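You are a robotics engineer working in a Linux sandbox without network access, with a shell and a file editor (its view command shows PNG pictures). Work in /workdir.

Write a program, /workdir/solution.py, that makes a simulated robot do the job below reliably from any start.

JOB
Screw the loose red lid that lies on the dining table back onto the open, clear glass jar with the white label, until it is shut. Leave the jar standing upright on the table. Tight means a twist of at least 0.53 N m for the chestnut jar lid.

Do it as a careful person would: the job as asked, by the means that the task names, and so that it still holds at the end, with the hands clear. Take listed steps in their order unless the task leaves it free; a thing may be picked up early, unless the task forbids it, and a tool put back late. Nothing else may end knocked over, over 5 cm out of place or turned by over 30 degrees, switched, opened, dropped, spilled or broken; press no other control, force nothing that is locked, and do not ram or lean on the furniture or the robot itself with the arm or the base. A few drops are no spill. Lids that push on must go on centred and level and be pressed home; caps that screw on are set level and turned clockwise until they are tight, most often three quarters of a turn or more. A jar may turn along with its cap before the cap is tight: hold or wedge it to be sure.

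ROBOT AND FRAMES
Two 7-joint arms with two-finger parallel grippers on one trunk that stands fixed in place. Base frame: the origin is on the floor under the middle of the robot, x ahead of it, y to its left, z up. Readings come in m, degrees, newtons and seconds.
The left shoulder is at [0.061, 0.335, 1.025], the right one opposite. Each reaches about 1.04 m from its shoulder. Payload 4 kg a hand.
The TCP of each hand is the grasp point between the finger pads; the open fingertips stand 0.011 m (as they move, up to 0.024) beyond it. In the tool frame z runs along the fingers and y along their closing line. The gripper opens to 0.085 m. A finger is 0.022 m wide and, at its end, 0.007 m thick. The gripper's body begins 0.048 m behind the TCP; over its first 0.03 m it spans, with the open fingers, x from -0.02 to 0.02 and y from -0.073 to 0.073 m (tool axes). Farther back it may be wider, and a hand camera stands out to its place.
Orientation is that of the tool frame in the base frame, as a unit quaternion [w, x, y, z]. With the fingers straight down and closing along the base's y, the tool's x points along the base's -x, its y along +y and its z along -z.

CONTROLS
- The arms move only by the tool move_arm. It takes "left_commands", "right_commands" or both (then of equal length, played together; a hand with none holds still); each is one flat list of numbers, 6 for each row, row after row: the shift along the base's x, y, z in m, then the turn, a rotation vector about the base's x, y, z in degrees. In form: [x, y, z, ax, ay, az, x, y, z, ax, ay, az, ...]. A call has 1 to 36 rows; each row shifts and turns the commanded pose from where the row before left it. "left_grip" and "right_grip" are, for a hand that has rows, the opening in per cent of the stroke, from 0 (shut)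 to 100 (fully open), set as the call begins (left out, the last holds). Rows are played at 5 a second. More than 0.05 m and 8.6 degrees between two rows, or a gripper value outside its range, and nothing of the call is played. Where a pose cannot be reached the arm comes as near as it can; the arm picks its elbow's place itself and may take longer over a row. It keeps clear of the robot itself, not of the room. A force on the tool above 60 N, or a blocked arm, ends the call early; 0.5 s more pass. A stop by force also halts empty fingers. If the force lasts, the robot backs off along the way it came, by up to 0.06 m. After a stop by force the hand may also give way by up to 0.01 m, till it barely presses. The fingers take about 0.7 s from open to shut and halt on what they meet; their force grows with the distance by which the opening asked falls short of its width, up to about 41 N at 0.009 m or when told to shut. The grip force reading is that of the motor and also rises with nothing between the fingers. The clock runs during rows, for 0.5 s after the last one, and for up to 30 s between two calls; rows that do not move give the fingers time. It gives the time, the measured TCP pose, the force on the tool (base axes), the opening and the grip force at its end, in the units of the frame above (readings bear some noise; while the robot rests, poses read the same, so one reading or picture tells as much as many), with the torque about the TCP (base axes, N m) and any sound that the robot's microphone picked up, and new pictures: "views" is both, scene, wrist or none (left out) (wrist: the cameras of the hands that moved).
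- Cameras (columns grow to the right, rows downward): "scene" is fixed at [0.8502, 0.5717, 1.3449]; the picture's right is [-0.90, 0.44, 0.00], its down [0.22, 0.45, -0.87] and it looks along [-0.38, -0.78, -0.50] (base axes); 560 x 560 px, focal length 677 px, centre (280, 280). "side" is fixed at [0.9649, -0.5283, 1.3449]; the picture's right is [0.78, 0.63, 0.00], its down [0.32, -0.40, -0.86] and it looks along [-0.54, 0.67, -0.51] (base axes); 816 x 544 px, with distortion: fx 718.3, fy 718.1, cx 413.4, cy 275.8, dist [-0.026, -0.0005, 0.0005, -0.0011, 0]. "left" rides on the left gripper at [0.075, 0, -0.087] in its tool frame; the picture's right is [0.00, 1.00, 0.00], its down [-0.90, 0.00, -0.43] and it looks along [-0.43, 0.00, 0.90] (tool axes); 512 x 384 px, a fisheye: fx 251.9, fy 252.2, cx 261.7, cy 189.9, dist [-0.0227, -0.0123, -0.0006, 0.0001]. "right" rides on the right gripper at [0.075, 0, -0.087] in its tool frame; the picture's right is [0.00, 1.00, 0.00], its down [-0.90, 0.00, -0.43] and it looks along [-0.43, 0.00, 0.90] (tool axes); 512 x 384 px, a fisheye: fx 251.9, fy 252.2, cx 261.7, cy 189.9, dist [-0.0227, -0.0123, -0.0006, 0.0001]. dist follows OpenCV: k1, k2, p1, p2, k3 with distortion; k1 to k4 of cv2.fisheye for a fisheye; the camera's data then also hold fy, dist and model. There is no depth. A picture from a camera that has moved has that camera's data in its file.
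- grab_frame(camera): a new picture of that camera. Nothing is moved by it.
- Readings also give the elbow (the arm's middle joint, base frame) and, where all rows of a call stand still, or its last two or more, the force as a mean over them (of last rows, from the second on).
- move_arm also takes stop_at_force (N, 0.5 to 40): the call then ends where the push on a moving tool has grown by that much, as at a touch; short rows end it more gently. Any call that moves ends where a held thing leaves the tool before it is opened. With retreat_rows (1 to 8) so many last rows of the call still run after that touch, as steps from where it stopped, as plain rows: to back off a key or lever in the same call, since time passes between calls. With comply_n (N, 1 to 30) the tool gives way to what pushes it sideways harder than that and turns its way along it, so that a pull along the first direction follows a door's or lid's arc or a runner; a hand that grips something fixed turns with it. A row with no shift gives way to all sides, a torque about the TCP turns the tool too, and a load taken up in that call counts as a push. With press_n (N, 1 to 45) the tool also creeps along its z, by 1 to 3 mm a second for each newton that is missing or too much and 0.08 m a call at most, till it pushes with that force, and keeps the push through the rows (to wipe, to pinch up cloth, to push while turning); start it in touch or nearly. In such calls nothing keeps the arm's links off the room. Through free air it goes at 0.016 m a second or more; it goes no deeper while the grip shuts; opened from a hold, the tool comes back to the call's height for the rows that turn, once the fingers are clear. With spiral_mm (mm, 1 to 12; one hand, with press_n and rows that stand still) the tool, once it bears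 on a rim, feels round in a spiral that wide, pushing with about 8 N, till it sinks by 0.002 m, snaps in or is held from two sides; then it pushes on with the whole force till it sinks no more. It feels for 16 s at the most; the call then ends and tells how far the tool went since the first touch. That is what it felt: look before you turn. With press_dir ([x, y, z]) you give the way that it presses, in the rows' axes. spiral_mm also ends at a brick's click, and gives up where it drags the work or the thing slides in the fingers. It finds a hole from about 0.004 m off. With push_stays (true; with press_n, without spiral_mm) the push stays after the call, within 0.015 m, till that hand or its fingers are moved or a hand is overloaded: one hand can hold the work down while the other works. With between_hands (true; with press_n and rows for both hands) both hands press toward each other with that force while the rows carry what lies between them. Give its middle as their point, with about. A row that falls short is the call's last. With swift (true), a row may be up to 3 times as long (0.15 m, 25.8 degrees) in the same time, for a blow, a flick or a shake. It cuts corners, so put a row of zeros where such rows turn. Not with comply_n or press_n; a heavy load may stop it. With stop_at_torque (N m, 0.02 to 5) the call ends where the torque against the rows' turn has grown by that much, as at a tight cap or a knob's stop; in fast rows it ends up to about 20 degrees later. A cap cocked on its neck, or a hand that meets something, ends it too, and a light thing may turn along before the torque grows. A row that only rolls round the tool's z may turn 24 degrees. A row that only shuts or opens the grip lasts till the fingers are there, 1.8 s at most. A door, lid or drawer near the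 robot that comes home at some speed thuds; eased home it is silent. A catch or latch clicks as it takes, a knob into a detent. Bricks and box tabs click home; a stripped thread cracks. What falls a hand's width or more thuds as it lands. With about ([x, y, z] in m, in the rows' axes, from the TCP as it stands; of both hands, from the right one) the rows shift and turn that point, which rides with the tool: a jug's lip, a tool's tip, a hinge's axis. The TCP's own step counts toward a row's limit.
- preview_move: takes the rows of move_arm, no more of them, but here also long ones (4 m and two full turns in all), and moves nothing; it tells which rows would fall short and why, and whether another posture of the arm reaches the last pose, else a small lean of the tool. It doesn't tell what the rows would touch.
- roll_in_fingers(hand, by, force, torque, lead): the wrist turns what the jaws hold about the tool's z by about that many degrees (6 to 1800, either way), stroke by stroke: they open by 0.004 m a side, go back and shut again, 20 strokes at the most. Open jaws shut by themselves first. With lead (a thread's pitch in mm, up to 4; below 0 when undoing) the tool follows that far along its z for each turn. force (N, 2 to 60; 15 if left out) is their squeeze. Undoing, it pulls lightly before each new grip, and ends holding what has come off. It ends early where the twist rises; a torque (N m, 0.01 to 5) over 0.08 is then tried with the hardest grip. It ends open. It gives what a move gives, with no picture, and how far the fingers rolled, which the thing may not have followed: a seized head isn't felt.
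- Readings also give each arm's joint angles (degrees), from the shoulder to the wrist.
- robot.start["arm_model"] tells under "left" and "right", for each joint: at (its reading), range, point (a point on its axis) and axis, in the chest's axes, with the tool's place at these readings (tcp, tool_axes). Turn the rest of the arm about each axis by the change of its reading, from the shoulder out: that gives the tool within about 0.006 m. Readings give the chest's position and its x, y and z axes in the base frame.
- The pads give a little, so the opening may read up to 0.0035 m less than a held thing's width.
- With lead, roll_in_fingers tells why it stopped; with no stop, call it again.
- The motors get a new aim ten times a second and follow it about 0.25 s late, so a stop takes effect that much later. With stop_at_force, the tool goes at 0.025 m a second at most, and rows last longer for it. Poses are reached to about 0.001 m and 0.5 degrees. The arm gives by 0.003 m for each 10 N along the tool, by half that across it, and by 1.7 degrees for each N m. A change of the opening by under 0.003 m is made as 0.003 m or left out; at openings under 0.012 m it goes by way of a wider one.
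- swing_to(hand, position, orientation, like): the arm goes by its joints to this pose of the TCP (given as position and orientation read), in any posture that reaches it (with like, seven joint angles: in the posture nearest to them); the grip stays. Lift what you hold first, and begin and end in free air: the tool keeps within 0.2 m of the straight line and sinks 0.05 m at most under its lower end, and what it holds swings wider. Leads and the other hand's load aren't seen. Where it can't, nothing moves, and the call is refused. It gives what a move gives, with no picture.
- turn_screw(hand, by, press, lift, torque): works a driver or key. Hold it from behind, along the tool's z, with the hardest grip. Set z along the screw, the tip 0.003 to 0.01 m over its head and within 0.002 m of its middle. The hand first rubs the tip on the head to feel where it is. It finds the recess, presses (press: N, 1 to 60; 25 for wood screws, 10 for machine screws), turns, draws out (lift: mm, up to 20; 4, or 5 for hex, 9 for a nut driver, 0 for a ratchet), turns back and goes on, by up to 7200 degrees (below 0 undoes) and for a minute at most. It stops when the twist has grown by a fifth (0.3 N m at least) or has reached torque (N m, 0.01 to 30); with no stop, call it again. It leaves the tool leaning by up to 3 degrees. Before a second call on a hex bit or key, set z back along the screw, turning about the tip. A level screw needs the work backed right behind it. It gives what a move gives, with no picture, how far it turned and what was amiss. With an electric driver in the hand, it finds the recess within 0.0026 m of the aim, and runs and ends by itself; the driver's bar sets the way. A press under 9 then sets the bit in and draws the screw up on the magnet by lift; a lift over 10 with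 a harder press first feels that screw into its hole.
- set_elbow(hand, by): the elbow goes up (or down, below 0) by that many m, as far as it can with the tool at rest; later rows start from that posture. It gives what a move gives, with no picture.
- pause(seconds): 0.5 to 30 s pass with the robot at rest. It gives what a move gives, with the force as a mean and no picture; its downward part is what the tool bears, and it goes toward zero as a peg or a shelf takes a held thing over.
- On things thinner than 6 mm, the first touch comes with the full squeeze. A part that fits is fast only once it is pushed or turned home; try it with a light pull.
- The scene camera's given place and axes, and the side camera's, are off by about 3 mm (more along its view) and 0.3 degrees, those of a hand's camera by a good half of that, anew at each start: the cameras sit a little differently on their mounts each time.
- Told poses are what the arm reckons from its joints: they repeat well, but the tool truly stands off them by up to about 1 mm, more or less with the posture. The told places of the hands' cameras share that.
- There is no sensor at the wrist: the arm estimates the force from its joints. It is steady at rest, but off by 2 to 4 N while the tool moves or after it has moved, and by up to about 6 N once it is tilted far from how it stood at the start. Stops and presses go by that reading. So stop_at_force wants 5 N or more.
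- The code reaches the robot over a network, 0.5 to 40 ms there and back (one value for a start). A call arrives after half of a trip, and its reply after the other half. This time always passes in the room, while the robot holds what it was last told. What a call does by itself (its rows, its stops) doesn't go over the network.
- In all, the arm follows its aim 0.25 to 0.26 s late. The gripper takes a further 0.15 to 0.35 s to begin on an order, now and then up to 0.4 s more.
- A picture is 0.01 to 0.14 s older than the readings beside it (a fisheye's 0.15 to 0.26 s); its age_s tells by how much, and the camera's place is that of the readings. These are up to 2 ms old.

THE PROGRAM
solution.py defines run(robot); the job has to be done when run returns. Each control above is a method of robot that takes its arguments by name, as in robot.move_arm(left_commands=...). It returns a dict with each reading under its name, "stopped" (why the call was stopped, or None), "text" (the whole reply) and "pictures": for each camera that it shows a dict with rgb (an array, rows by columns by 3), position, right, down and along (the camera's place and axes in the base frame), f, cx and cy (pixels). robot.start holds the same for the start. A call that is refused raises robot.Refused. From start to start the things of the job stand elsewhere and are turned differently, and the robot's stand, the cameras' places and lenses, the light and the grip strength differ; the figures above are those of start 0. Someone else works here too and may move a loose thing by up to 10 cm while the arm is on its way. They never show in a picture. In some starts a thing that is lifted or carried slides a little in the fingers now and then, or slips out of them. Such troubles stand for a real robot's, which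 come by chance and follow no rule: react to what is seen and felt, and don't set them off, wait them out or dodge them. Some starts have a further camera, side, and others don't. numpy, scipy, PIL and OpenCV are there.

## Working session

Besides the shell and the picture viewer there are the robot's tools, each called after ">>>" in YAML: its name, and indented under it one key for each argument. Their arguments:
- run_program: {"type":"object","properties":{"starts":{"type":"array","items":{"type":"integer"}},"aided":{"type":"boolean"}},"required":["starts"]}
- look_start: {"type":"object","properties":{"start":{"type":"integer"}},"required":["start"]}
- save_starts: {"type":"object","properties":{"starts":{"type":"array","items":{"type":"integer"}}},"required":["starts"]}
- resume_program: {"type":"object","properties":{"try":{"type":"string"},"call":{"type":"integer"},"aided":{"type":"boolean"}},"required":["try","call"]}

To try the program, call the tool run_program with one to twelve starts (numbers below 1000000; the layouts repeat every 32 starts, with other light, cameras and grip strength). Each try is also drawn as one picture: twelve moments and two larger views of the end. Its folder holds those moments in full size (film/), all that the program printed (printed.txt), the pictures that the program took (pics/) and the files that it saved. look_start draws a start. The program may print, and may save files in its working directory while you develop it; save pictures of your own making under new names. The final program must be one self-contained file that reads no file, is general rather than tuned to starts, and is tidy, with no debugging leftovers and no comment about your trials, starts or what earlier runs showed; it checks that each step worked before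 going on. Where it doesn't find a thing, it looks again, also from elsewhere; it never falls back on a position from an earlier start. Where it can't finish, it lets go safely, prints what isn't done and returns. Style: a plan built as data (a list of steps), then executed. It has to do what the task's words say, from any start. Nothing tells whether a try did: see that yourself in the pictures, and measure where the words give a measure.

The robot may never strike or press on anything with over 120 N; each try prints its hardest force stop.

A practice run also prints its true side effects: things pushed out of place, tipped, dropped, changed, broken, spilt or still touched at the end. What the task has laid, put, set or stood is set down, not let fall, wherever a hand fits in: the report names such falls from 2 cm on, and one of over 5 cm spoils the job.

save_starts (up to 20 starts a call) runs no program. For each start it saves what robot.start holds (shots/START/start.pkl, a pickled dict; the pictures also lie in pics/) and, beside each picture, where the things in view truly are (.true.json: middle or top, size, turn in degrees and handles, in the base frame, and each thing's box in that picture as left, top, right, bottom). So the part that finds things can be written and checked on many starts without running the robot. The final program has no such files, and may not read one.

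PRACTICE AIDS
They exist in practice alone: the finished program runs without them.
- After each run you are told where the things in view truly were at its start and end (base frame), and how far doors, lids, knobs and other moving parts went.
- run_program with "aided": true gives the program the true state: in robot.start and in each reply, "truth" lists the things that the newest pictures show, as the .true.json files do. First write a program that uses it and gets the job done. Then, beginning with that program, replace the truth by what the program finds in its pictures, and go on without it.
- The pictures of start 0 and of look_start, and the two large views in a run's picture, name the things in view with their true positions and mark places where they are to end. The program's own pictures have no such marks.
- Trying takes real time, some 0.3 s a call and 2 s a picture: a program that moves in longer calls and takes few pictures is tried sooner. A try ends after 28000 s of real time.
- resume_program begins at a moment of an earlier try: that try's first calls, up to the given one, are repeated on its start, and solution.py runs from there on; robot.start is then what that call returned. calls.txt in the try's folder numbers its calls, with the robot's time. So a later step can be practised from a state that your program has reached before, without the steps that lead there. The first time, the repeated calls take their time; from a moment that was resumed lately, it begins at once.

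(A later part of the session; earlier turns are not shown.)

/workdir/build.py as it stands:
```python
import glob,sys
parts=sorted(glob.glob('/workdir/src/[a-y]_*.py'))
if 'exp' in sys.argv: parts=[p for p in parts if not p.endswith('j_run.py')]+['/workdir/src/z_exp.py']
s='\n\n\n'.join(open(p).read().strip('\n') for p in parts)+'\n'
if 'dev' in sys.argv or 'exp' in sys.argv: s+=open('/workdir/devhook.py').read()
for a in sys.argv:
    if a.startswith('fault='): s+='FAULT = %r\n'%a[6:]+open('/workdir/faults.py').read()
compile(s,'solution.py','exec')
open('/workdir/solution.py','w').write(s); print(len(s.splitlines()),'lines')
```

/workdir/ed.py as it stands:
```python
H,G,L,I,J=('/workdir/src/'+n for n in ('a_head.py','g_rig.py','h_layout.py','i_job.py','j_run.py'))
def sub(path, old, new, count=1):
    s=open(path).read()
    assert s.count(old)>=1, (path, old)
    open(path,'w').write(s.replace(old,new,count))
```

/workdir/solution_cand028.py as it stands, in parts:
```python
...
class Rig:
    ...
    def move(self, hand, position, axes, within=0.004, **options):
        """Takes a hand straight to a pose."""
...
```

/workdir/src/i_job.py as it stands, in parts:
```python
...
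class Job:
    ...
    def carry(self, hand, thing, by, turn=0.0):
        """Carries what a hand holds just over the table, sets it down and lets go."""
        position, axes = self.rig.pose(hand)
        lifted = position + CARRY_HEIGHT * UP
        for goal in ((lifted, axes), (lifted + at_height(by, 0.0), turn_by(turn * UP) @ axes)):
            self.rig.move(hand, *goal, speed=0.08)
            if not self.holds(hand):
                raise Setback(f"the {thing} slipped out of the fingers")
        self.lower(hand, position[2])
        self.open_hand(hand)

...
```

View /workdir/runs/034_start3/film.png

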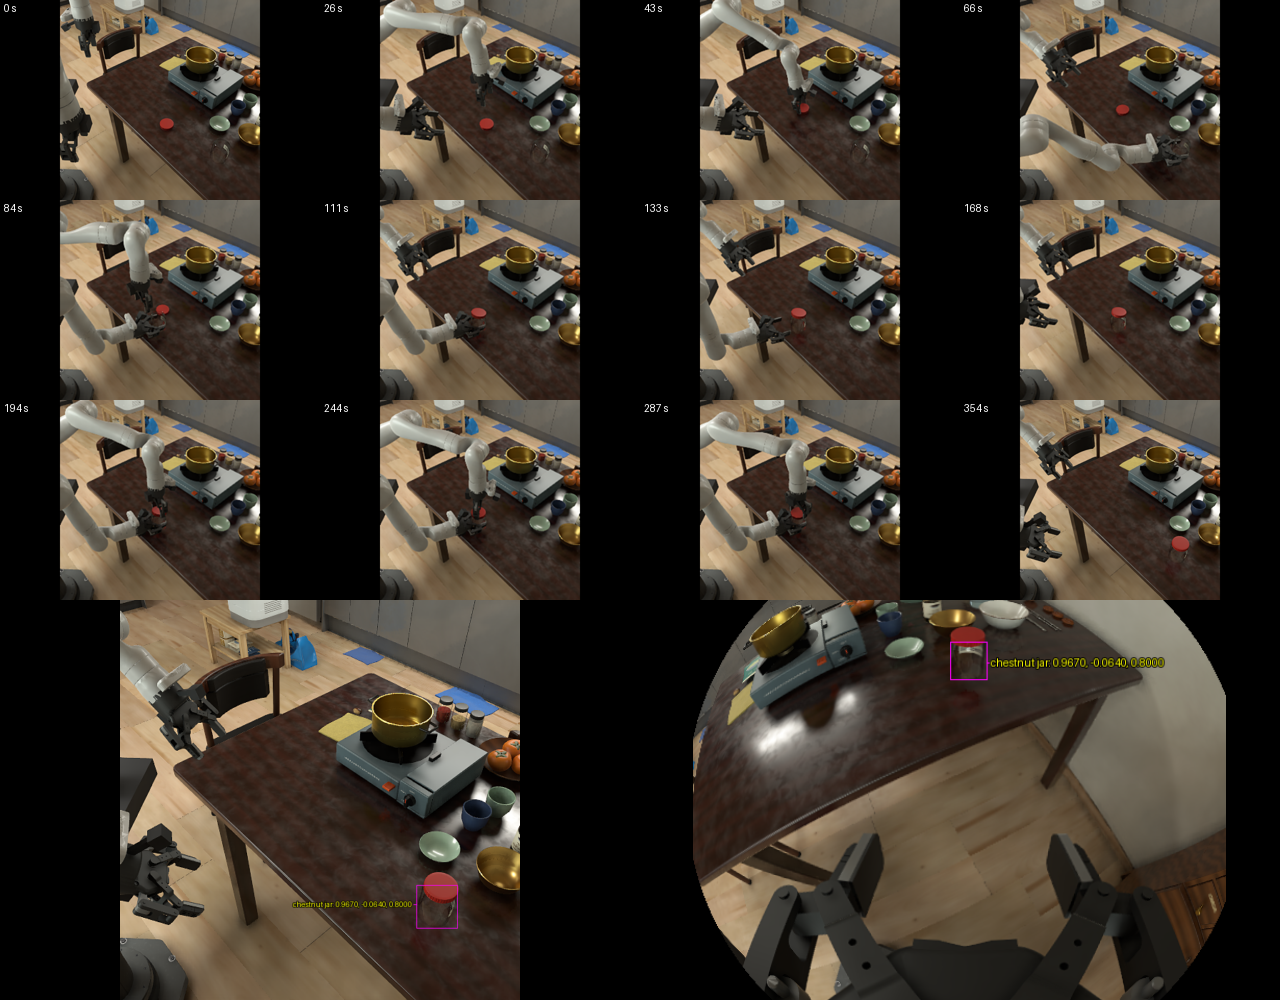

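```bash
cd /workdir && python3 build.py dev
```

```text
1420 lines
```

>>> run_program:
  starts: [1003,3200,3201,3202,3203,3204,3205,3206,3207,3208,3209,3210]
  aided: true

```text
start 1003: the program ran to its end; ended at 172 s after 112 calls; force stops 0; side effects: none; picture: runs/035_start1003/film.png
truly, at the start (base frame, m): chestnut jar middle [0.492, -0.528, 0.8], turned 141.0 degrees; chestnut jar lid middle [0.5, -0.4, 0.757], turned -90.0 degrees; cartridge lock lever middle [0.731, -0.373, 0.808], slid to 0.0 (shut 0.0, open 0.024); noodle pot middle [0.88, -0.273, 0.902], turned -90.0 degrees; side dish middle [0.69, -0.58, 0.762], turned -90.0 degrees; table stove knob middle [0.735, -0.44, 0.798], turned to 0.0 degrees (shut 0.0, open 140.0)
truly, at the end (base frame, m): chestnut jar middle [0.494, -0.528, 0.8], turned 138.0 degrees; chestnut jar lid middle [0.494, -0.528, 0.846], turned -73.0 degrees; side dish middle [0.69, -0.58, 0.762], turned -90.0 degrees; table stove knob middle [0.735, -0.44, 0.798], turned to 0.0 degrees (shut 0.0, open 140.0); cartridge lock lever middle [0.731, -0.373, 0.808], slid to 0.0 (shut 0.0, open 0.024); brass bowl middle [0.72, -0.73, 0.778], turned -90.0 degrees
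truly, parts that move: cartridge lock lever slides from 0 (shut) to 24 (open) mm: 0 at the start, 0 to 0 on the way, 0 at the end; table stove knob turns from 0 (shut) to 140 (open) degrees: 0 at the start, 0 to 0 on the way, 0 at the end; cartridge cover turns from 0 (shut) to 110 (open) degrees: -0 at the start, -0 to -0 on the way, -0 at the end
Done: the lid is tight and the jar stands in its place.

start 3200: the program ran to its end; ended at 214 s after 144 calls; force stops 0; side effects: none; picture: runs/035_start3200/film.png
truly, at the start (base frame, m): chestnut jar middle [0.765, -0.018, 0.8], turned -121.0 degrees; chestnut jar lid middle [0.707, 0.071, 0.757], turned -45.0 degrees; cartridge lock lever middle [0.851, 0.254, 0.808], slid to 0.0 (shut 0.0, open 0.024)
truly, at the end (base frame, m): chestnut jar middle [0.764, -0.018, 0.8], turned -121.0 degrees; chestnut jar lid middle [0.764, -0.018, 0.846], turned 38.0 degrees
truly, parts that move: cartridge lock lever slides from 0 (shut) to 24 (open) mm: 0 at the start, 0 to 0 on the way, 0 at the end; table stove knob turns from 0 (shut) to 140 (open) degrees: 0 at the start, 0 to 0 on the way, 0 at the end; cartridge cover turns from 0 (shut) to 110 (open) degrees: -0 at the start, -0 to -0 on the way, -0 at the end
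Done: the lid is tight and the jar stands in its place.

start 3201: the program ran to its end; ended at 259 s after 179 calls; force stops 0; side effects: none; picture: runs/035_start3201/film.png
truly, at the start (base frame, m): chestnut jar middle [0.831, 0.093, 0.8], turned 61.0 degrees
truly, at the end (base frame, m): chestnut jar middle [0.761, 0.164, 0.8], turned 60.0 degrees; chestnut jar lid middle [0.761, 0.164, 0.846], turned 162.0 degrees; cartridge lock lever middle [0.851, 0.254, 0.808], slid to 0.0 (shut 0.0, open 0.024)
truly, parts that move: cartridge lock lever slides from 0 (shut) to 24 (open) mm: 0 at the start, 0 to 0 on the way, 0 at the end; table stove knob turns from 0 (shut) to 140 (open) degrees: 0 at the start, 0 to 0 on the way, 0 at the end; cartridge cover turns from 0 (shut) to 110 (open) degrees: -0 at the start, -0 to -0 on the way, -0 at the end
Setback - take the jar: the jar is no longer where it stood
Done: the lid is tight and the jar stands in its place.

start 3202: the program ran to its end; ended at 245 s after 163 calls; force stops 0; side effects: none; picture: runs/035_start3202/film.png
truly, at the start (base frame, m): chestnut jar middle [0.761, -0.086, 0.8], turned 151.0 degrees; chestnut jar lid middle [0.742, 0.036, 0.757], turned -45.0 degrees
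truly, at the end (base frame, m): chestnut jar middle [0.757, -0.087, 0.8], turned 145.0 degrees; chestnut jar lid middle [0.757, -0.087, 0.846], turned 26.0 degrees
truly, parts that move: cartridge lock lever slides from 0 (shut) to 24 (open) mm: 0 at the start, 0 to 0 on the way, 0 at the end; table stove knob turns from 0 (shut) to 140 (open) degrees: 0 at the start, 0 to 0 on the way, 0 at the end; cartridge cover turns from 0 (shut) to 110 (open) degrees: -0 at the start, -0 to -0 on the way, -0 at the end
Done: the lid is tight and the jar stands in its place.

start 3203: the program ran to its end; ended at 249 s after 175 calls; force stops 0; side effects: none; picture: runs/035_start3203/film.png
truly, at the start (base frame, m): chestnut jar middle [0.974, -0.066, 0.8], turned -178.0 degrees; chestnut jar lid middle [0.742, 0.106, 0.757], turned -45.0 degrees
truly, at the end (base frame, m): chestnut jar middle [0.966, -0.016, 0.8], turned -179.0 degrees
truly, parts that move: cartridge lock lever slides from 0 (shut) to 24 (open) mm: 0 at the start, 0 to 0 on the way, 0 at the end; table stove knob turns from 0 (shut) to 140 (open) degrees: 0 at the start, 0 to 0 on the way, 0 at the end; cartridge cover turns from 0 (shut) to 110 (open) degrees: -0 at the start, -0 to -0 on the way, -0 at the end
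Setback - take the jar: the jar is no longer where it stood
Done: the lid is tight and the jar stands in its place.

start 3204: the program ran to its end; ended at 271 s after 186 calls; force stops 0; side effects: none; picture: runs/035_start3204/film.png
truly, at the start (base frame, m): chestnut jar middle [0.932, -0.063, 0.8], turned -58.0 degrees; chestnut jar lid middle [0.672, 0.106, 0.757], turned -45.0 degrees; cartridge lock lever middle [0.816, 0.289, 0.808], slid to 0.0 (shut 0.0, open 0.024); table stove knob middle [0.866, 0.245, 0.798], turned to 0.0 degrees (shut 0.0, open 140.0)
truly, at the end (base frame, m): chestnut jar middle [0.92, -0.002, 0.8], turned -61.0 degrees; cartridge lock lever middle [0.816, 0.289, 0.808], slid to 0.0 (shut 0.0, open 0.024)
truly, parts that move: cartridge lock lever slides from 0 (shut) to 24 (open) mm: 0 at the start, 0 to 0 on the way, 0 at the end; table stove knob turns from 0 (shut) to 140 (open) degrees: 0 at the start, 0 to 0 on the way, 0 at the end; cartridge cover turns from 0 (shut) to 110 (open) degrees: -0 at the start, -0 to -0 on the way, -0 at the end
Setback - take the jar: the jar is no longer where it stood
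Done: the lid is tight and the jar stands in its place.

start 3205: the program ran to its end; ended at 224 s after 145 calls; force stops 0; side effects: none; picture: runs/035_start3205/film.png
truly, at the start (base frame, m): chestnut jar middle [0.849, -0.191, 0.8], turned -15.0 degrees; chestnut jar lid middle [0.707, 0.071, 0.757], turned -45.0 degrees; cartridge lock lever middle [0.851, 0.254, 0.808], slid to 0.0 (shut 0.0, open 0.024)
truly, at the end (base frame, m): chestnut jar middle [0.847, -0.192, 0.8], turned -14.0 degrees; chestnut jar lid middle [0.847, -0.192, 0.846], turned 25.0 degrees
truly, parts that move: cartridge lock lever slides from 0 (shut) to 24 (open) mm: 0 at the start, 0 to 0 on the way, 0 at the end; table stove knob turns from 0 (shut) to 140 (open) degrees: 0 at the start, 0 to 0 on the way, 0 at the end; cartridge cover turns from 0 (shut) to 110 (open) degrees: -0 at the start, -0 to -0 on the way, -0 at the end
Done: the lid is tight and the jar stands in its place.

start 3206: the program ran to its end; ended at 238 s after 165 calls; force stops 0; side effects: none; picture: runs/035_start3206/film.png
truly, at the start (base frame, m): chestnut jar middle [0.841, -0.112, 0.8], turned -99.0 degrees
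truly, at the end (base frame, m): chestnut jar middle [0.77, -0.088, 0.8], turned -94.0 degrees; chestnut jar lid middle [0.77, -0.088, 0.846], turned 40.0 degrees
truly, parts that move: cartridge lock lever slides from 0 (shut) to 24 (open) mm: 0 at the start, 0 to 0 on the way, 0 at the end; table stove knob turns from 0 (shut) to 140 (open) degrees: 0 at the start, 0 to 0 on the way, 0 at the end; cartridge cover turns from 0 (shut) to 110 (open) degrees: -0 at the start, -0 to -0 on the way, -0 at the end
Setback - take the jar: the jar is no longer where it stood
Done: the lid is tight and the jar stands in its place.

start 3207: the program ran to its end; ended at 235 s after 170 calls; force stops 0; side effects: none; picture: runs/035_start3207/film.png
truly, at the start (base frame, m): chestnut jar middle [0.684, -0.053, 0.8], turned 157.0 degrees; chestnut jar lid middle [0.742, 0.036, 0.757], turned -45.0 degrees
truly, at the end (base frame, m): chestnut jar middle [0.678, -0.051, 0.8], turned 163.0 degrees; chestnut jar lid middle [0.678, -0.051, 0.846], turned 36.0 degrees
truly, parts that move: cartridge lock lever slides from 0 (shut) to 24 (open) mm: 0 at the start, 0 to 0 on the way, 0 at the end; table stove knob turns from 0 (shut) to 140 (open) degrees: 0 at the start, 0 to 0 on the way, 0 at the end; cartridge cover turns from 0 (shut) to 110 (open) degrees: -0 at the start, -0 to -0 on the way, -0 at the end
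Done: the lid is tight and the jar stands in its place.

start 3208: the program ran to its end; ended at 256 s after 177 calls; force stops 0; side effects: none; picture: runs/035_start3208/film.png
truly, at the start (base frame, m): chestnut jar middle [0.899, -0.135, 0.8], turned -170.0 degrees; chestnut jar lid middle [0.672, 0.036, 0.757], turned -45.0 degrees
truly, at the end (base frame, m): chestnut jar middle [0.847, -0.166, 0.8], turned -175.0 degrees; chestnut jar lid middle [0.847, -0.166, 0.846], turned 24.0 degrees; cartridge lock lever middle [0.816, 0.218, 0.808], slid to 0.0 (shut 0.0, open 0.024)
truly, parts that move: cartridge lock lever slides from 0 (shut) to 24 (open) mm: 0 at the start, 0 to 0 on the way, 0 at the end; table stove knob turns from 0 (shut) to 140 (open) degrees: 0 at the start, 0 to 0 on the way, 0 at the end; cartridge cover turns from 0 (shut) to 110 (open) degrees: -0 at the start, -0 to -0 on the way, -0 at the end
Setback - take the jar: the jar is no longer where it stood
Done: the lid is tight and the jar stands in its place.

start 3209: the program ran to its end; ended at 259 s after 176 calls; force stops 0; side effects: none; picture: runs/035_start3209/film.png
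truly, at the start (base frame, m): chestnut jar middle [0.962, -0.25, 0.8], turned 67.0 degrees; chestnut jar lid middle [0.707, 0.071, 0.757], turned -45.0 degrees
truly, at the end (base frame, m): chestnut jar middle [0.957, -0.246, 0.8], turned 70.0 degrees
truly, parts that move: cartridge lock lever slides from 0 (shut) to 24 (open) mm: 0 at the start, 0 to 0 on the way, 0 at the end; table stove knob turns from 0 (shut) to 140 (open) degrees: 0 at the start, 0 to 0 on the way, 0 at the end; cartridge cover turns from 0 (shut) to 110 (open) degrees: -0 at the start, -0 to -0 on the way, -0 at the end
Setback - put the lid aside: the left hand fell short of its aim
Done: the lid is tight and the jar stands in its place.

start 3210: the program ran to its end; ended at 208 s after 134 calls; force stops 0; side effects: none; picture: runs/035_start3210/film.png
truly, at the start (base frame, m): chestnut jar middle [0.904, -0.048, 0.8], turned 146.0 degrees; chestnut jar lid middle [0.672, 0.106, 0.757], turned -45.0 degrees; cartridge lock lever middle [0.816, 0.289, 0.808], slid to 0.0 (shut 0.0, open 0.024); table stove knob middle [0.866, 0.245, 0.798], turned to 0.0 degrees (shut 0.0, open 140.0)
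truly, at the end (base frame, m): chestnut jar middle [0.902, -0.047, 0.8], turned 146.0 degrees; chestnut jar lid middle [0.902, -0.047, 0.846], turned -7.0 degrees; cartridge lock lever middle [0.816, 0.289, 0.808], slid to 0.0 (shut 0.0, open 0.024)
truly, parts that move: cartridge lock lever slides from 0 (shut) to 24 (open) mm: 0 at the start, 0 to 0 on the way, 0 at the end; table stove knob turns from 0 (shut) to 140 (open) degrees: 0 at the start, 0 to 0 on the way, 0 at the end; cartridge cover turns from 0 (shut) to 110 (open) degrees: -0 at the start, -0 to -0 on the way, -0 at the end
Done: the lid is tight and the jar stands in its place.
```

```bash
cd /workdir; python3 sm.py 035; grep -n -B12 -A6 '^!!' runs/035_start3209/log.txt | cut -c1-330 | head -60
```

```text
1003 tab0.7496 sits T 0.1002 off[0.0001 0.0005 0. c0.1001 0.06 0.04 0.09 1.09 h0.0974 t267.7 home d0mm -4°
3200 tab0.7507 mv sits T 0.0999 off[-0.0002 -0.0005  c0.1002 0.07 -0.05 0.17 1.09 h0.0976 t274.3 mv home d2mm 0°
3201 tab0.7497 !!check_jar mv sits T 0.0993 off[ 0.0006 -0.0006  c0.0993 0.05 0.07 0.14 1.01 h0.0959 t273.7 mv home d1mm 0°
3202 tab0.7494 mv sits T 0.0991 off[0.0004 0.0005 0. c0.0992 0.00 0.16 0.04 1.09 h0.0965 t293.2 mv home d4mm -6°
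3203 tab0.7500 !!check_jar mv sits T 0.0996 off[ 0.0003 -0.0009  c0.0999 0.27 0.10 0.10 1.02 h0.0957 t275.4 mv home d8mm -4°
3204 tab0.7497 !!check_jar mv sits T 0.0994 off[ 0.0004 -0.0003  c0.0989 0.07 -0.10 0.16 1.38 h0.0958 t274.3 mv home d5mm -3°
3205 tab0.7495 mv sits T 0.0991 off[-0.0002 -0.0001  c0.0995 0.09 0.02 0.02 1.04 h0.0967 t273.4 mv home d2mm 1°
3206 tab0.7493 !!check_jar mv sits T 0.0995 off[ 0. -0.0001 0.10 c0.0995 -0.02 0.07 -0.05 1.01 h0.0965 t263.0 mv home d5mm 0°
3207 tab0.7502 mv sits T 0.0993 off[-0.0006 -0.0005  c0.0993 0.00 -0.02 0.09 1.01 h0.0966 t268.8 mv mv home d6mm 4°
3208 tab0.7493 !!check_jar mv sits F 0.1021 off[-0.0001 0.0005 0 sits T 0.0997 off[ 0.0004 -0.0008  sits T 0.0996 off[ 0.0002 -0.0008  c0.0996 0.12 -0.06 -0.11 1.07 h0.0966 t273.2 mv home d4mm -6°
3209 tab0.7504 !!carry mv sits T 0.0993 off[-0.0004 -0. 0.09 c0.0996 0.24 0.04 0.12 1.04 h0.0965 t286.6 mv home d5mm 2°
3210 tab0.7503 mv sits T 0.0987 off[-0.0005 -0.0001  c0.0991 0.02 -0.05 0.15 1.02 h0.0957 t269.2 mv home d2mm 0°
29-> approach_lid left (0.0, 10.0, 20.0, 30.0, 40.0)
30-  #19 t35.2 move_   d[-0.3  0.   7.6  0.   0.1  0.1] n3 l p[0.7076 0.0716 0.7989] hd-22.3 pt89.9 rl-0.0 F[-1.8  0.9  0.7] T[ 0.11 -0.14 -0.37] w0.0853   jar [0.962, -0.25, 0.8] y67 t0 | jar lid [0.707, 0.071, 0.757] y-45 t0
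31-  #20 t35.2 grab_ {'camera': 'left'}    jar [0.962, -0.25, 0.8] y67 t0 | jar lid [0.707, 0.071, 0.757] y-45 t0
32-= check_lid 0.0010127190592739794 jar [ 0.9614 -0.2505  0.7504] -121 lid [0.7087 0.071  0.7571] axis 
33-  #21 t35.2 grab_ {'camera': 'left'}    jar [0.962, -0.25, 0.8] y67 t0 | jar lid [0.707, 0.071, 0.757] y-45 t0
34-  #22 t36.8 move_   d[  1.1  -0.6 -29.3   0.    0.1   0.1] n5 l p[0.7083 0.0711 0.7689] hd-22.3 pt89.9 rl-0.0 F[-1.3  1.   0.9] T[ 0.15 -0.08 -0.12] w0.0853   jar [0.962, -0.25, 0.8] y67 t0 | jar lid [0.707, 0.071, 0.757] y-45 t0
35-  #23 t38.9 move_ {'left_grip': 0}  d[0. 0. 0. 0. 0. 0.] n1 l p[0.7085 0.0712 0.769 ] hd-22.3 pt90.2 rl0.0 F[-0.1  0.6  0.9] T[ 0.13  0.13 -0.2 ] w0.0691   jar [0.962, -0.25, 0.8] y67 t0 | jar lid [0.708, 0.072, 0.757] y-46 t0
36-> carry left lid [0.0213 0.089  0.0024]
37-  #24 t40.0 move_   d[ 0.  0. 12.  0.  0.  0.] n3 l p[0.709  0.071  0.7814] hd-22.1 pt90.2 rl0.0 F[0.4 0.6 0.1] T[ 0.14  0.03 -0.36] w0.0691   jar [0.962, -0.25, 0.8] y67 t0 | jar lid [0.708, 0.072, 0.769] y-46 t0
38-  #25 t43.3 move_   d[20.8 89.2 -0.4 -0.  -0.  -0.1] n8 l p[0.7316 0.159  0.7886] hd-22.3 pt89.6 rl0.0 F[-1.5 -0.2 14.9] T[-0.17 -0.05 -0.28] w0.0157   jar [0.962, -0.25, 0.8] y67 t0 | jar lid [0.731, 0.163, 0.757] y-49 t0
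39-  #26 t44.5 move_   d[-1.8  1.2 -7.6  0.2  0.5 -0. ] n3 l p[0.7324 0.1594 0.788 ] hd-22.3 pt89.9 rl-0.0 F[-0.4 -0.4 17.8] T[ 0.19  0.03 -0.36] w0.0000   jar [0.962, -0.25, 0.8] y67 t0 | jar lid [0.731, 0.163, 0.757] y-49 t0
40-  #27 t45.6 move_   d[-2.6  0.8 -7.   0.1  0.3 -0. ] n3 l p[0.7323 0.1594 0.7879] hd-22.3 pt89.7 rl-0.2 F[-0.7 -0.7 26. ] T[ 0.22  0.   -0.32] w0.0000   jar [0.962, -0.25, 0.8] y67 t0 | jar lid [0.731, 0.163, 0.757] y-49 t0
41:!! carry the left hand fell short of its aim
42:!! put_lid_aside the left hand fell short of its aim
43-> let_go
44-> set_down left
45-  #28 t47.6 move_ {'left_grip': 100}  d[0. 0. 0. 0. 0. 0.] n1 l p[0.7322 0.1597 0.7873] hd-22.3 pt89.9 rl-0.1 F[-0.7  0.   1.4] T[ 0.3  -0.2  -0.18] w0.0853   jar [0.962, -0.25, 0.8] y67 t0 | jar lid [0.73, 0.16, 0.757] y-49 t0
46-> stand_by left
47-  #29 t49.8 move_   d[  0.    0.  133.1   0.    0.    0. ] n8 l p[0.7251 0.1624 0.8991] hd-22.3 pt91.1 rl0.4 F[0.5 0.6 1.5] T[ 0.14  0.21 -0.3 ] w0.0853   jar [0.962, -0.25, 0.8] y67 t0 | jar lid [0.73, 0.16, 0.757] y-49 t0
48-  #30 t55.5 swing   l p[0.4647 0.0725 1.011 ] hd-33.2 pt40.3 rl-0.2 F[-1.3  0.9 -1.1] T[ 0.08 -0.25 -0.08] w0.0848 q[ 30.   4.  -2. 133.   6.  -8.  -5.]   jar [0.962, -0.25, 0.8] y67 t0 | jar lid [0.73, 0.16, 0.757] y-49 t0
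```

```bash
cd /workdir && python3 - <<'E'
from ed import *
sub(I,"self.rig.move(hand, *goal, speed=0.08)\n","self.rig.move(hand, *goal, within=0.012, speed=0.08)\n")
E
python3 build.py dev; grep -n -A14 '== sits F' runs/035_start3208/log.txt | cut -c1-300; grep -n '^> \(take_jar\|move_jar\|return\)\|== home' runs/035_start3207/log.txt | cut -c1-300
```

```text
1420 lines
139:== sits False height 0.1021 turned 0.0 off [-0.0001  0.0005  0.1011]
140-  #89 t126.0 move_   d[ 0.  0. 25.  0.  0.  0.] n5 l p[0.6675 0.0262 0.877 ] hd30.4 pt90.0 rl0.0 F[-0.5 -0.5 -2.6] T[ 0.03 -0.09  0.05] w0.0688   jar [0.668, 0.025, 0.8] y-156 t0 | jar lid [0.668, 0.026, 0.876] y-47 t1
141-> measure_jar left 30.436280509776882
142-  #90 t127.5 move_   d[ 0.   0.  62.3  0.   0.   0. ] n5 l p[0.6676 0.0263 0.939 ] hd30.4 pt90.0 rl0.0 F[-2.1  1.7 -1.2] T[-0.17 -0.2  -0.06] w0.0688   jar [0.668, 0.025, 0.8] y-156 t0 | jar lid [0.668, 0.026, 0.938] y-47 t1
143-  #91 t129.0 move_   d[-62.6 -39.2  15.3   0.   -0.    0.1] n5 l p[ 0.6047 -0.0133  0.9549] hd30.5 pt90.2 rl-0.1 F[-0.6 -0.2 -2.6] T[-0.16 -0.02  0.11] w0.0688   jar [0.668, 0.025, 0.8] y-156 t0 | jar lid [0.605, -0.013, 0.954] y-47 t1
144-  #92 t129.0 grab_ {'camera': 'left'}    jar [0.668, 0.025, 0.8] y-156 t0 | jar lid [0.605, -0.013, 0.954] y-47 t1
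145-  #93 t130.2 move_   d[-2.6  2.9 -0.6  0.1 -0.2 -0.1] n3 l p[ 0.6018 -0.0102  0.9543] hd30.5 pt90.2 rl-0.1 F[-0.3 -1.1 -1.3] T[ 0.11 -0.02  0.05] w0.0688   jar [0.668, 0.025, 0.8] y-156 t0 | jar lid [0.602, -0.01, 0.953] y-47 t1
146-  #94 t130.2 grab_ {'camera': 'left'}    jar [0.668, 0.025, 0.8] y-156 t0 | jar lid [0.602, -0.01, 0.953] y-47 t1
147-= measure_jar None jar [0.6697 0.0251 0.7493] 22 lid [0.6658 0.0275 0.8504] axis [0.6661 0.0271 0.7493]
148-> line_up left 30.436280509776882 0.132
149-  #95 t130.2 grab_ {'camera': 'left'}    jar [0.668, 0.025, 0.8] y-156 t0 | jar lid [0.602, -0.01, 0.953] y-47 t1
150-= check_held_lid (array([-0.0006, -0.0015,  0.0026]), 0.0) jar [0.6697 0.0251 0.7493] 22 lid [0.6658 0.0275 0.8504] axis 
151-  #96 t133.2 move_   d[ 65.6  36.3 -71.3   0.1  -0.2  -0.1] n11 l p[0.6675 0.0258 0.8832] hd30.5 pt89.6 rl0.2 F[-3.2 -1.6 -1.8] T[ 0.19 -0.41  0.17] w0.0688   jar [0.668, 0.025, 0.8] y-156 t0 | jar lid [0.668, 0.026, 0.882] y-47 t1
152-> line_up left 30.436280509776882 0.112
153-  #97 t133.2 grab_ {'camera': 'left'}    jar [0.668, 0.025, 0.8] y-156 t0 | jar lid [0.668, 0.026, 0.882] y-47 t1
48:> take_jar right 18.958942602599915
62:> move_jar right [0.685  0.055  0.7504] 31.900756100418704
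68:> take_jar right 31.900756100418704
196:> return_jar right
197:> take_jar right 36.55756445263364
209:> move_jar right [ 0.6795 -0.0504  0.7502] 19.6197859759815
230:> take_jar right 36.925588243225576
239:> move_jar right [ 0.6795 -0.0504  0.7502] 19.6197859759815
251:== home Jar(foot=array([ 0.6795, -0.0504,  0.7502]), facing=np.float64(-23.663062061556957)) Jar(foot=array([ 0.6793, -0.0473,  0.7502]), facing=np.float64(-19.650187045370814)) 0.09232818074692362
```

>>> run_program:
  starts: [3209,3211,3212,3213,3214,3215,3216,3217,3218,3219,3220,3221]
  aided: true

```text
start 3209: the program ran to its end; ended at 246 s after 167 calls; force stops 0; side effects: none; picture: runs/036_start3209/film.png
truly, at the start (base frame, m): chestnut jar middle [0.962, -0.25, 0.8], turned 67.0 degrees; chestnut jar lid middle [0.707, 0.071, 0.757], turned -45.0 degrees
truly, at the end (base frame, m): chestnut jar middle [1.004, -0.303, 0.8], turned 64.0 degrees
truly, parts that move: cartridge lock lever slides from 0 (shut) to 24 (open) mm: 0 at the start, 0 to 0 on the way, 0 at the end; table stove knob turns from 0 (shut) to 140 (open) degrees: 0 at the start, 0 to 0 on the way, 0 at the end; cartridge cover turns from 0 (shut) to 110 (open) degrees: -0 at the start, -0 to -0 on the way, -0 at the end
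Setback - take the jar: the jar is no longer where it stood
Done: the lid is tight and the jar stands in its place.

start 3211: the program ran to its end; ended at 178 s after 117 calls; force stops 0; side effects: none; picture: runs/036_start3211/film.png
truly, at the start (base frame, m): chestnut jar middle [0.492, -0.528, 0.8], turned 141.0 degrees; side dish middle [0.69, -0.58, 0.762], turned -90.0 degrees; chestnut jar lid middle [0.5, -0.4, 0.757], turned -90.0 degrees; brass bowl middle [0.72, -0.73, 0.778], turned -90.0 degrees; table stove knob middle [0.735, -0.44, 0.798], turned to 0.0 degrees (shut 0.0, open 140.0); lid middle [0.84, -0.72, 0.893], turned -90.0 degrees; cartridge lock lever middle [0.731, -0.373, 0.808], slid to 0.0 (shut 0.0, open 0.024); tea cup middle [0.83, -0.585, 0.781], turned -90.0 degrees; table soy sauce bottle middle [0.84, -0.72, 0.824], turned -90.0 degrees
truly, at the end (base frame, m): chestnut jar middle [0.492, -0.529, 0.8], turned 137.0 degrees; chestnut jar lid middle [0.492, -0.529, 0.846], turned -71.0 degrees; side dish middle [0.69, -0.58, 0.762], turned -90.0 degrees; table stove knob middle [0.735, -0.44, 0.798], turned to 0.0 degrees (shut 0.0, open 140.0); cartridge lock lever middle [0.731, -0.373, 0.808], slid to 0.0 (shut 0.0, open 0.024); brass bowl middle [0.72, -0.73, 0.778], turned -90.0 degrees
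truly, parts that move: table stove knob turns from 0 (shut) to 140 (open) degrees: 0 at the start, 0 to 0 on the way, 0 at the end; cartridge lock lever slides from 0 (shut) to 24 (open) mm: 0 at the start, 0 to 0 on the way, 0 at the end; cartridge cover turns from 0 (shut) to 110 (open) degrees: -0 at the start, -0 to -0 on the way, -0 at the end
Done: the lid is tight and the jar stands in its place.

start 3212: the program ran to its end; ended at 239 s after 159 calls; force stops 0; side effects: none; picture: runs/036_start3212/film.png
truly, at the start (base frame, m): chestnut jar middle [0.917, -0.13, 0.8], turned 166.0 degrees; chestnut jar lid middle [0.707, 0.071, 0.757], turned -45.0 degrees
truly, at the end (base frame, m): chestnut jar middle [0.984, -0.185, 0.8], turned 164.0 degrees
truly, parts that move: cartridge lock lever slides from 0 (shut) to 24 (open) mm: 0 at the start, 0 to 0 on the way, 0 at the end; table stove knob turns from 0 (shut) to 140 (open) degrees: 0 at the start, 0 to 0 on the way, 0 at the end; cartridge cover turns from 0 (shut) to 110 (open) degrees: -0 at the start, -0 to -0 on the way, -0 at the end
Setback - take the jar: the jar is no longer where it stood
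Done: the lid is tight and the jar stands in its place.

start 3213: the program ran to its end; ended at 236 s after 156 calls; force stops 0; side effects: none; picture: runs/036_start3213/film.png
truly, at the start (base frame, m): chestnut jar middle [0.884, -0.258, 0.8], turned 62.0 degrees; chestnut jar lid middle [0.707, 0.0, 0.757], turned -45.0 degrees
truly, at the end (base frame, m): chestnut jar middle [0.964, -0.271, 0.8], turned 63.0 degrees
truly, parts that move: cartridge lock lever slides from 0 (shut) to 24 (open) mm: 0 at the start, 0 to 0 on the way, 0 at the end; table stove knob turns from 0 (shut) to 140 (open) degrees: 0 at the start, 0 to 0 on the way, 0 at the end; cartridge cover turns from 0 (shut) to 110 (open) degrees: -0 at the start, -0 to -0 on the way, -0 at the end
Setback - take the jar: the jar is no longer where it stood
Done: the lid is tight and the jar stands in its place.

start 3214: the program ran to its end; ended at 234 s after 160 calls; force stops 0; side effects: none; picture: runs/036_start3214/film.png
truly, at the start (base frame, m): chestnut jar middle [0.738, -0.05, 0.8], turned 158.0 degrees; chestnut jar lid middle [0.672, 0.106, 0.757], turned -45.0 degrees
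truly, at the end (base frame, m): chestnut jar middle [0.759, -0.004, 0.8], turned 168.0 degrees; chestnut jar lid middle [0.759, -0.004, 0.846], turned 3.0 degrees; cartridge lock lever middle [0.816, 0.289, 0.808], slid to 0.0 (shut 0.0, open 0.024)
truly, parts that move: cartridge lock lever slides from 0 (shut) to 24 (open) mm: 0 at the start, 0 to 0 on the way, 0 at the end; table stove knob turns from 0 (shut) to 140 (open) degrees: 0 at the start, 0 to 0 on the way, 0 at the end; cartridge cover turns from 0 (shut) to 110 (open) degrees: -0 at the start, -0 to -0 on the way, -0 at the end
Setback - take the jar: the jar is no longer where it stood
Done: the lid is tight and the jar stands in its place.

start 3215: the program ran to its end; ended at 208 s after 135 calls; force stops 0; side effects: none; picture: runs/036_start3215/film.png
truly, at the start (base frame, m): chestnut jar middle [0.818, -0.078, 0.8], turned -2.0 degrees
truly, at the end (base frame, m): chestnut jar middle [0.816, -0.079, 0.8], turned -2.0 degrees; chestnut jar lid middle [0.816, -0.079, 0.846], turned 128.0 degrees
truly, parts that move: cartridge lock lever slides from 0 (shut) to 24 (open) mm: 0 at the start, 0 to 0 on the way, 0 at the end; table stove knob turns from 0 (shut) to 140 (open) degrees: 0 at the start, 0 to 0 on the way, 0 at the end; cartridge cover turns from 0 (shut) to 110 (open) degrees: -0 at the start, -0 to -0 on the way, -0 at the end
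Done: the lid is tight and the jar stands in its place.

start 3216: the program ran to its end; ended at 231 s after 160 calls; force stops 0; side effects: none; picture: runs/036_start3216/film.png
truly, at the start (base frame, m): chestnut jar middle [0.827, 0.036, 0.8], turned -115.0 degrees; chestnut jar lid middle [0.742, 0.106, 0.757], turned -45.0 degrees
truly, at the end (base frame, m): chestnut jar middle [0.869, -0.033, 0.8], turned -118.0 degrees; chestnut jar lid middle [0.869, -0.033, 0.846], turned 36.0 degrees
truly, parts that move: cartridge lock lever slides from 0 (shut) to 24 (open) mm: 0 at the start, 0 to 0 on the way, 0 at the end; table stove knob turns from 0 (shut) to 140 (open) degrees: 0 at the start, 0 to 0 on the way, 0 at the end; cartridge cover turns from 0 (shut) to 110 (open) degrees: -0 at the start, -0 to -0 on the way, -0 at the end
Setback - take the jar: the jar is no longer where it stood
Done: the lid is tight and the jar stands in its place.

start 3217: the program ran to its end; ended at 248 s after 167 calls; force stops 0; side effects: none; picture: runs/036_start3217/film.png
truly, at the start (base frame, m): chestnut jar middle [0.832, -0.112, 0.8], turned 92.0 degrees
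truly, at the end (base frame, m): chestnut jar middle [0.89, -0.159, 0.8], turned 98.0 degrees; chestnut jar lid middle [0.89, -0.159, 0.846], turned 42.0 degrees
truly, parts that move: cartridge lock lever slides from 0 (shut) to 24 (open) mm: 0 at the start, 0 to 0 on the way, 0 at the end; table stove knob turns from 0 (shut) to 140 (open) degrees: 0 at the start, 0 to 0 on the way, 0 at the end; cartridge cover turns from 0 (shut) to 110 (open) degrees: -0 at the start, -0 to -0 on the way, -0 at the end
Setback - take the jar: the jar is no longer where it stood
Done: the lid is tight and the jar stands in its place.

start 3218: the program ran to its end; ended at 227 s after 153 calls; force stops 0; side effects: none; picture: runs/036_start3218/film.png
truly, at the start (base frame, m): chestnut jar middle [0.784, -0.151, 0.8], turned 90.0 degrees; chestnut jar lid middle [0.672, 0.035, 0.757], turned -45.0 degrees
truly, at the end (base frame, m): chestnut jar middle [0.781, -0.15, 0.8], turned 89.0 degrees; chestnut jar lid middle [0.781, -0.15, 0.846], turned 32.0 degrees; cartridge lock lever middle [0.816, 0.218, 0.808], slid to 0.0 (shut 0.0, open 0.024)
truly, parts that move: cartridge lock lever slides from 0 (shut) to 24 (open) mm: 0 at the start, 0 to 0 on the way, 0 at the end; table stove knob turns from 0 (shut) to 140 (open) degrees: 0 at the start, 0 to 0 on the way, 0 at the end; cartridge cover turns from 0 (shut) to 110 (open) degrees: -0 at the start, -0 to -0 on the way, -0 at the end
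Done: the lid is tight and the jar stands in its place.

start 3219: the program ran to its end; ended at 295 s after 198 calls; force stops 0; side effects: none; picture: runs/036_start3219/film.png
truly, at the start (base frame, m): chestnut jar middle [0.933, -0.094, 0.8], turned 143.0 degrees; chestnut jar lid middle [0.742, 0.106, 0.757], turned -45.0 degrees
truly, at the end (base frame, m): chestnut jar middle [0.961, 0.002, 0.8], turned 138.0 degrees
truly, parts that move: cartridge lock lever slides from 0 (shut) to 24 (open) mm: 0 at the start, 0 to 0 on the way, 0 at the end; table stove knob turns from 0 (shut) to 140 (open) degrees: 0 at the start, 0 to 0 on the way, 0 at the end; cartridge cover turns from 0 (shut) to 110 (open) degrees: -0 at the start, -0 to -0 on the way, -0 at the end
Setback - take the jar: the jar is no longer where it stood
Done: the lid is tight and the jar stands in its place.

start 3220: the program ran to its end; ended at 206 s after 129 calls; force stops 0; side effects: none; picture: runs/036_start3220/film.png
truly, at the start (base frame, m): chestnut jar middle [0.897, -0.07, 0.8], turned 148.0 degrees; chestnut jar lid middle [0.636, 0.212, 0.757], turned -45.0 degrees; cartridge lock lever middle [0.781, 0.395, 0.808], slid to 0.0 (shut 0.0, open 0.024); table stove knob middle [0.831, 0.351, 0.798], turned to 0.0 degrees (shut 0.0, open 140.0)
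truly, at the end (base frame, m): chestnut jar middle [0.893, -0.07, 0.8], turned 149.0 degrees; chestnut jar lid middle [0.893, -0.07, 0.846], turned 93.0 degrees; cartridge lock lever middle [0.781, 0.395, 0.808], slid to 0.0 (shut 0.0, open 0.024)
truly, parts that move: cartridge lock lever slides from 0 (shut) to 24 (open) mm: 0 at the start, 0 to 0 on the way, 0 at the end; table stove knob turns from 0 (shut) to 140 (open) degrees: 0 at the start, 0 to 0 on the way, 0 at the end; cartridge cover turns from 0 (shut) to 110 (open) degrees: -0 at the start, -0 to -0 on the way, -0 at the end
Done: the lid is tight and the jar stands in its place.

start 3221: the program ran to its end; ended at 229 s after 153 calls; force stops 0; side effects: none; picture: runs/036_start3221/film.png
truly, at the start (base frame, m): chestnut jar middle [0.89, -0.16, 0.8], turned -150.0 degrees
truly, at the end (base frame, m): chestnut jar middle [0.846, -0.088, 0.8], turned -151.0 degrees; chestnut jar lid middle [0.846, -0.088, 0.846], turned 64.0 degrees
truly, parts that move: cartridge lock lever slides from 0 (shut) to 24 (open) mm: 0 at the start, 0 to 0 on the way, 0 at the end; table stove knob turns from 0 (shut) to 140 (open) degrees: 0 at the start, 0 to 0 on the way, 0 at the end; cartridge cover turns from 0 (shut) to 110 (open) degrees: -0 at the start, -0 to -0 on the way, -0 at the end
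Setback - take the jar: the jar is no longer where it stood
Done: the lid is tight and the jar stands in its place.
```

```bash
cd /workdir; python3 sm.py 036
```

```text
3209 tab0.7504 !!check_jar mv sits T 0.0995 off[-0.0004 -0.0004  c0.0998 0.08 0.16 0.09 1.05 h0.0964 t276.4 mv home d5mm 0°
3211 tab0.7503 sits T 0.1003 off[0. 0.0002 0.1001 c0.0998 0.07 0.04 0.07 1.06 h0.0971 t270.6 home d1mm -4°
3212 tab0.7502 !!check_jar mv sits T 0.0994 off[0. 0.0001 0.0938 c0.0996 -0.03 0.06 0.11 1.00 h0.0972 t268.3 mv home d3mm 1°
3213 tab0.7493 !!check_jar mv sits T 0.0993 off[-0.0007 -0.0002  c0.0992 0.05 -0.04 0.09 1.16 h0.0963 t264.9 mv home d1mm 1°
3214 tab0.7498 !!check_jar mv sits T 0.0994 off[-0.0001 -0.001 0 c0.0992 -0.02 -0.02 -0.02 1.02 h0.0960 t272.3 mv home d3mm 7°
3215 tab0.7498 mv sits T 0.0994 off[-0.0004 0.0003 0 c0.0992 0.17 -0.05 0.01 1.02 h0.0964 t266.6 mv home d2mm 0°
3216 tab0.7499 !!check_jar mv sits T 0.0993 off[-0.0004 -0.0006  c0.0990 0.02 0.03 -0.02 1.01 h0.0971 t267.3 mv home d1mm -6°
3217 tab0.7498 !!check_jar mv sits T 0.0993 off[-0.0003 -0.0003  c0.0994 0.15 0.11 0.01 1.17 h0.0965 t279.8 mv home d2mm 1°
3218 tab0.7504 mv sits T 0.0998 off[ 0.0005 -0.0007  c0.1003 0.12 0.18 0.12 1.01 h0.0973 t282.1 mv home d3mm -1°
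3219 tab0.7499 !!check_jar mv sits T 0.0990 off[ 0.0004 -0.0003  c0.0991 0.00 -0.01 0.13 1.05 h0.0961 t283.1 mv home d1mm -5°
3220 tab0.7499 mv sits T 0.0995 off[0.0006 0. 0.0988 c0.0998 -0.01 -0.13 0.24 1.00 h0.0967 t269.4 mv home d4mm 0°
3221 tab0.7506 !!check_jar mv sits T 0.0996 off[-0. 0.0007 0.098 c0.0995 0.08 0.27 0.03 1.03 h0.0966 t266.4 mv home d2mm 1°
```

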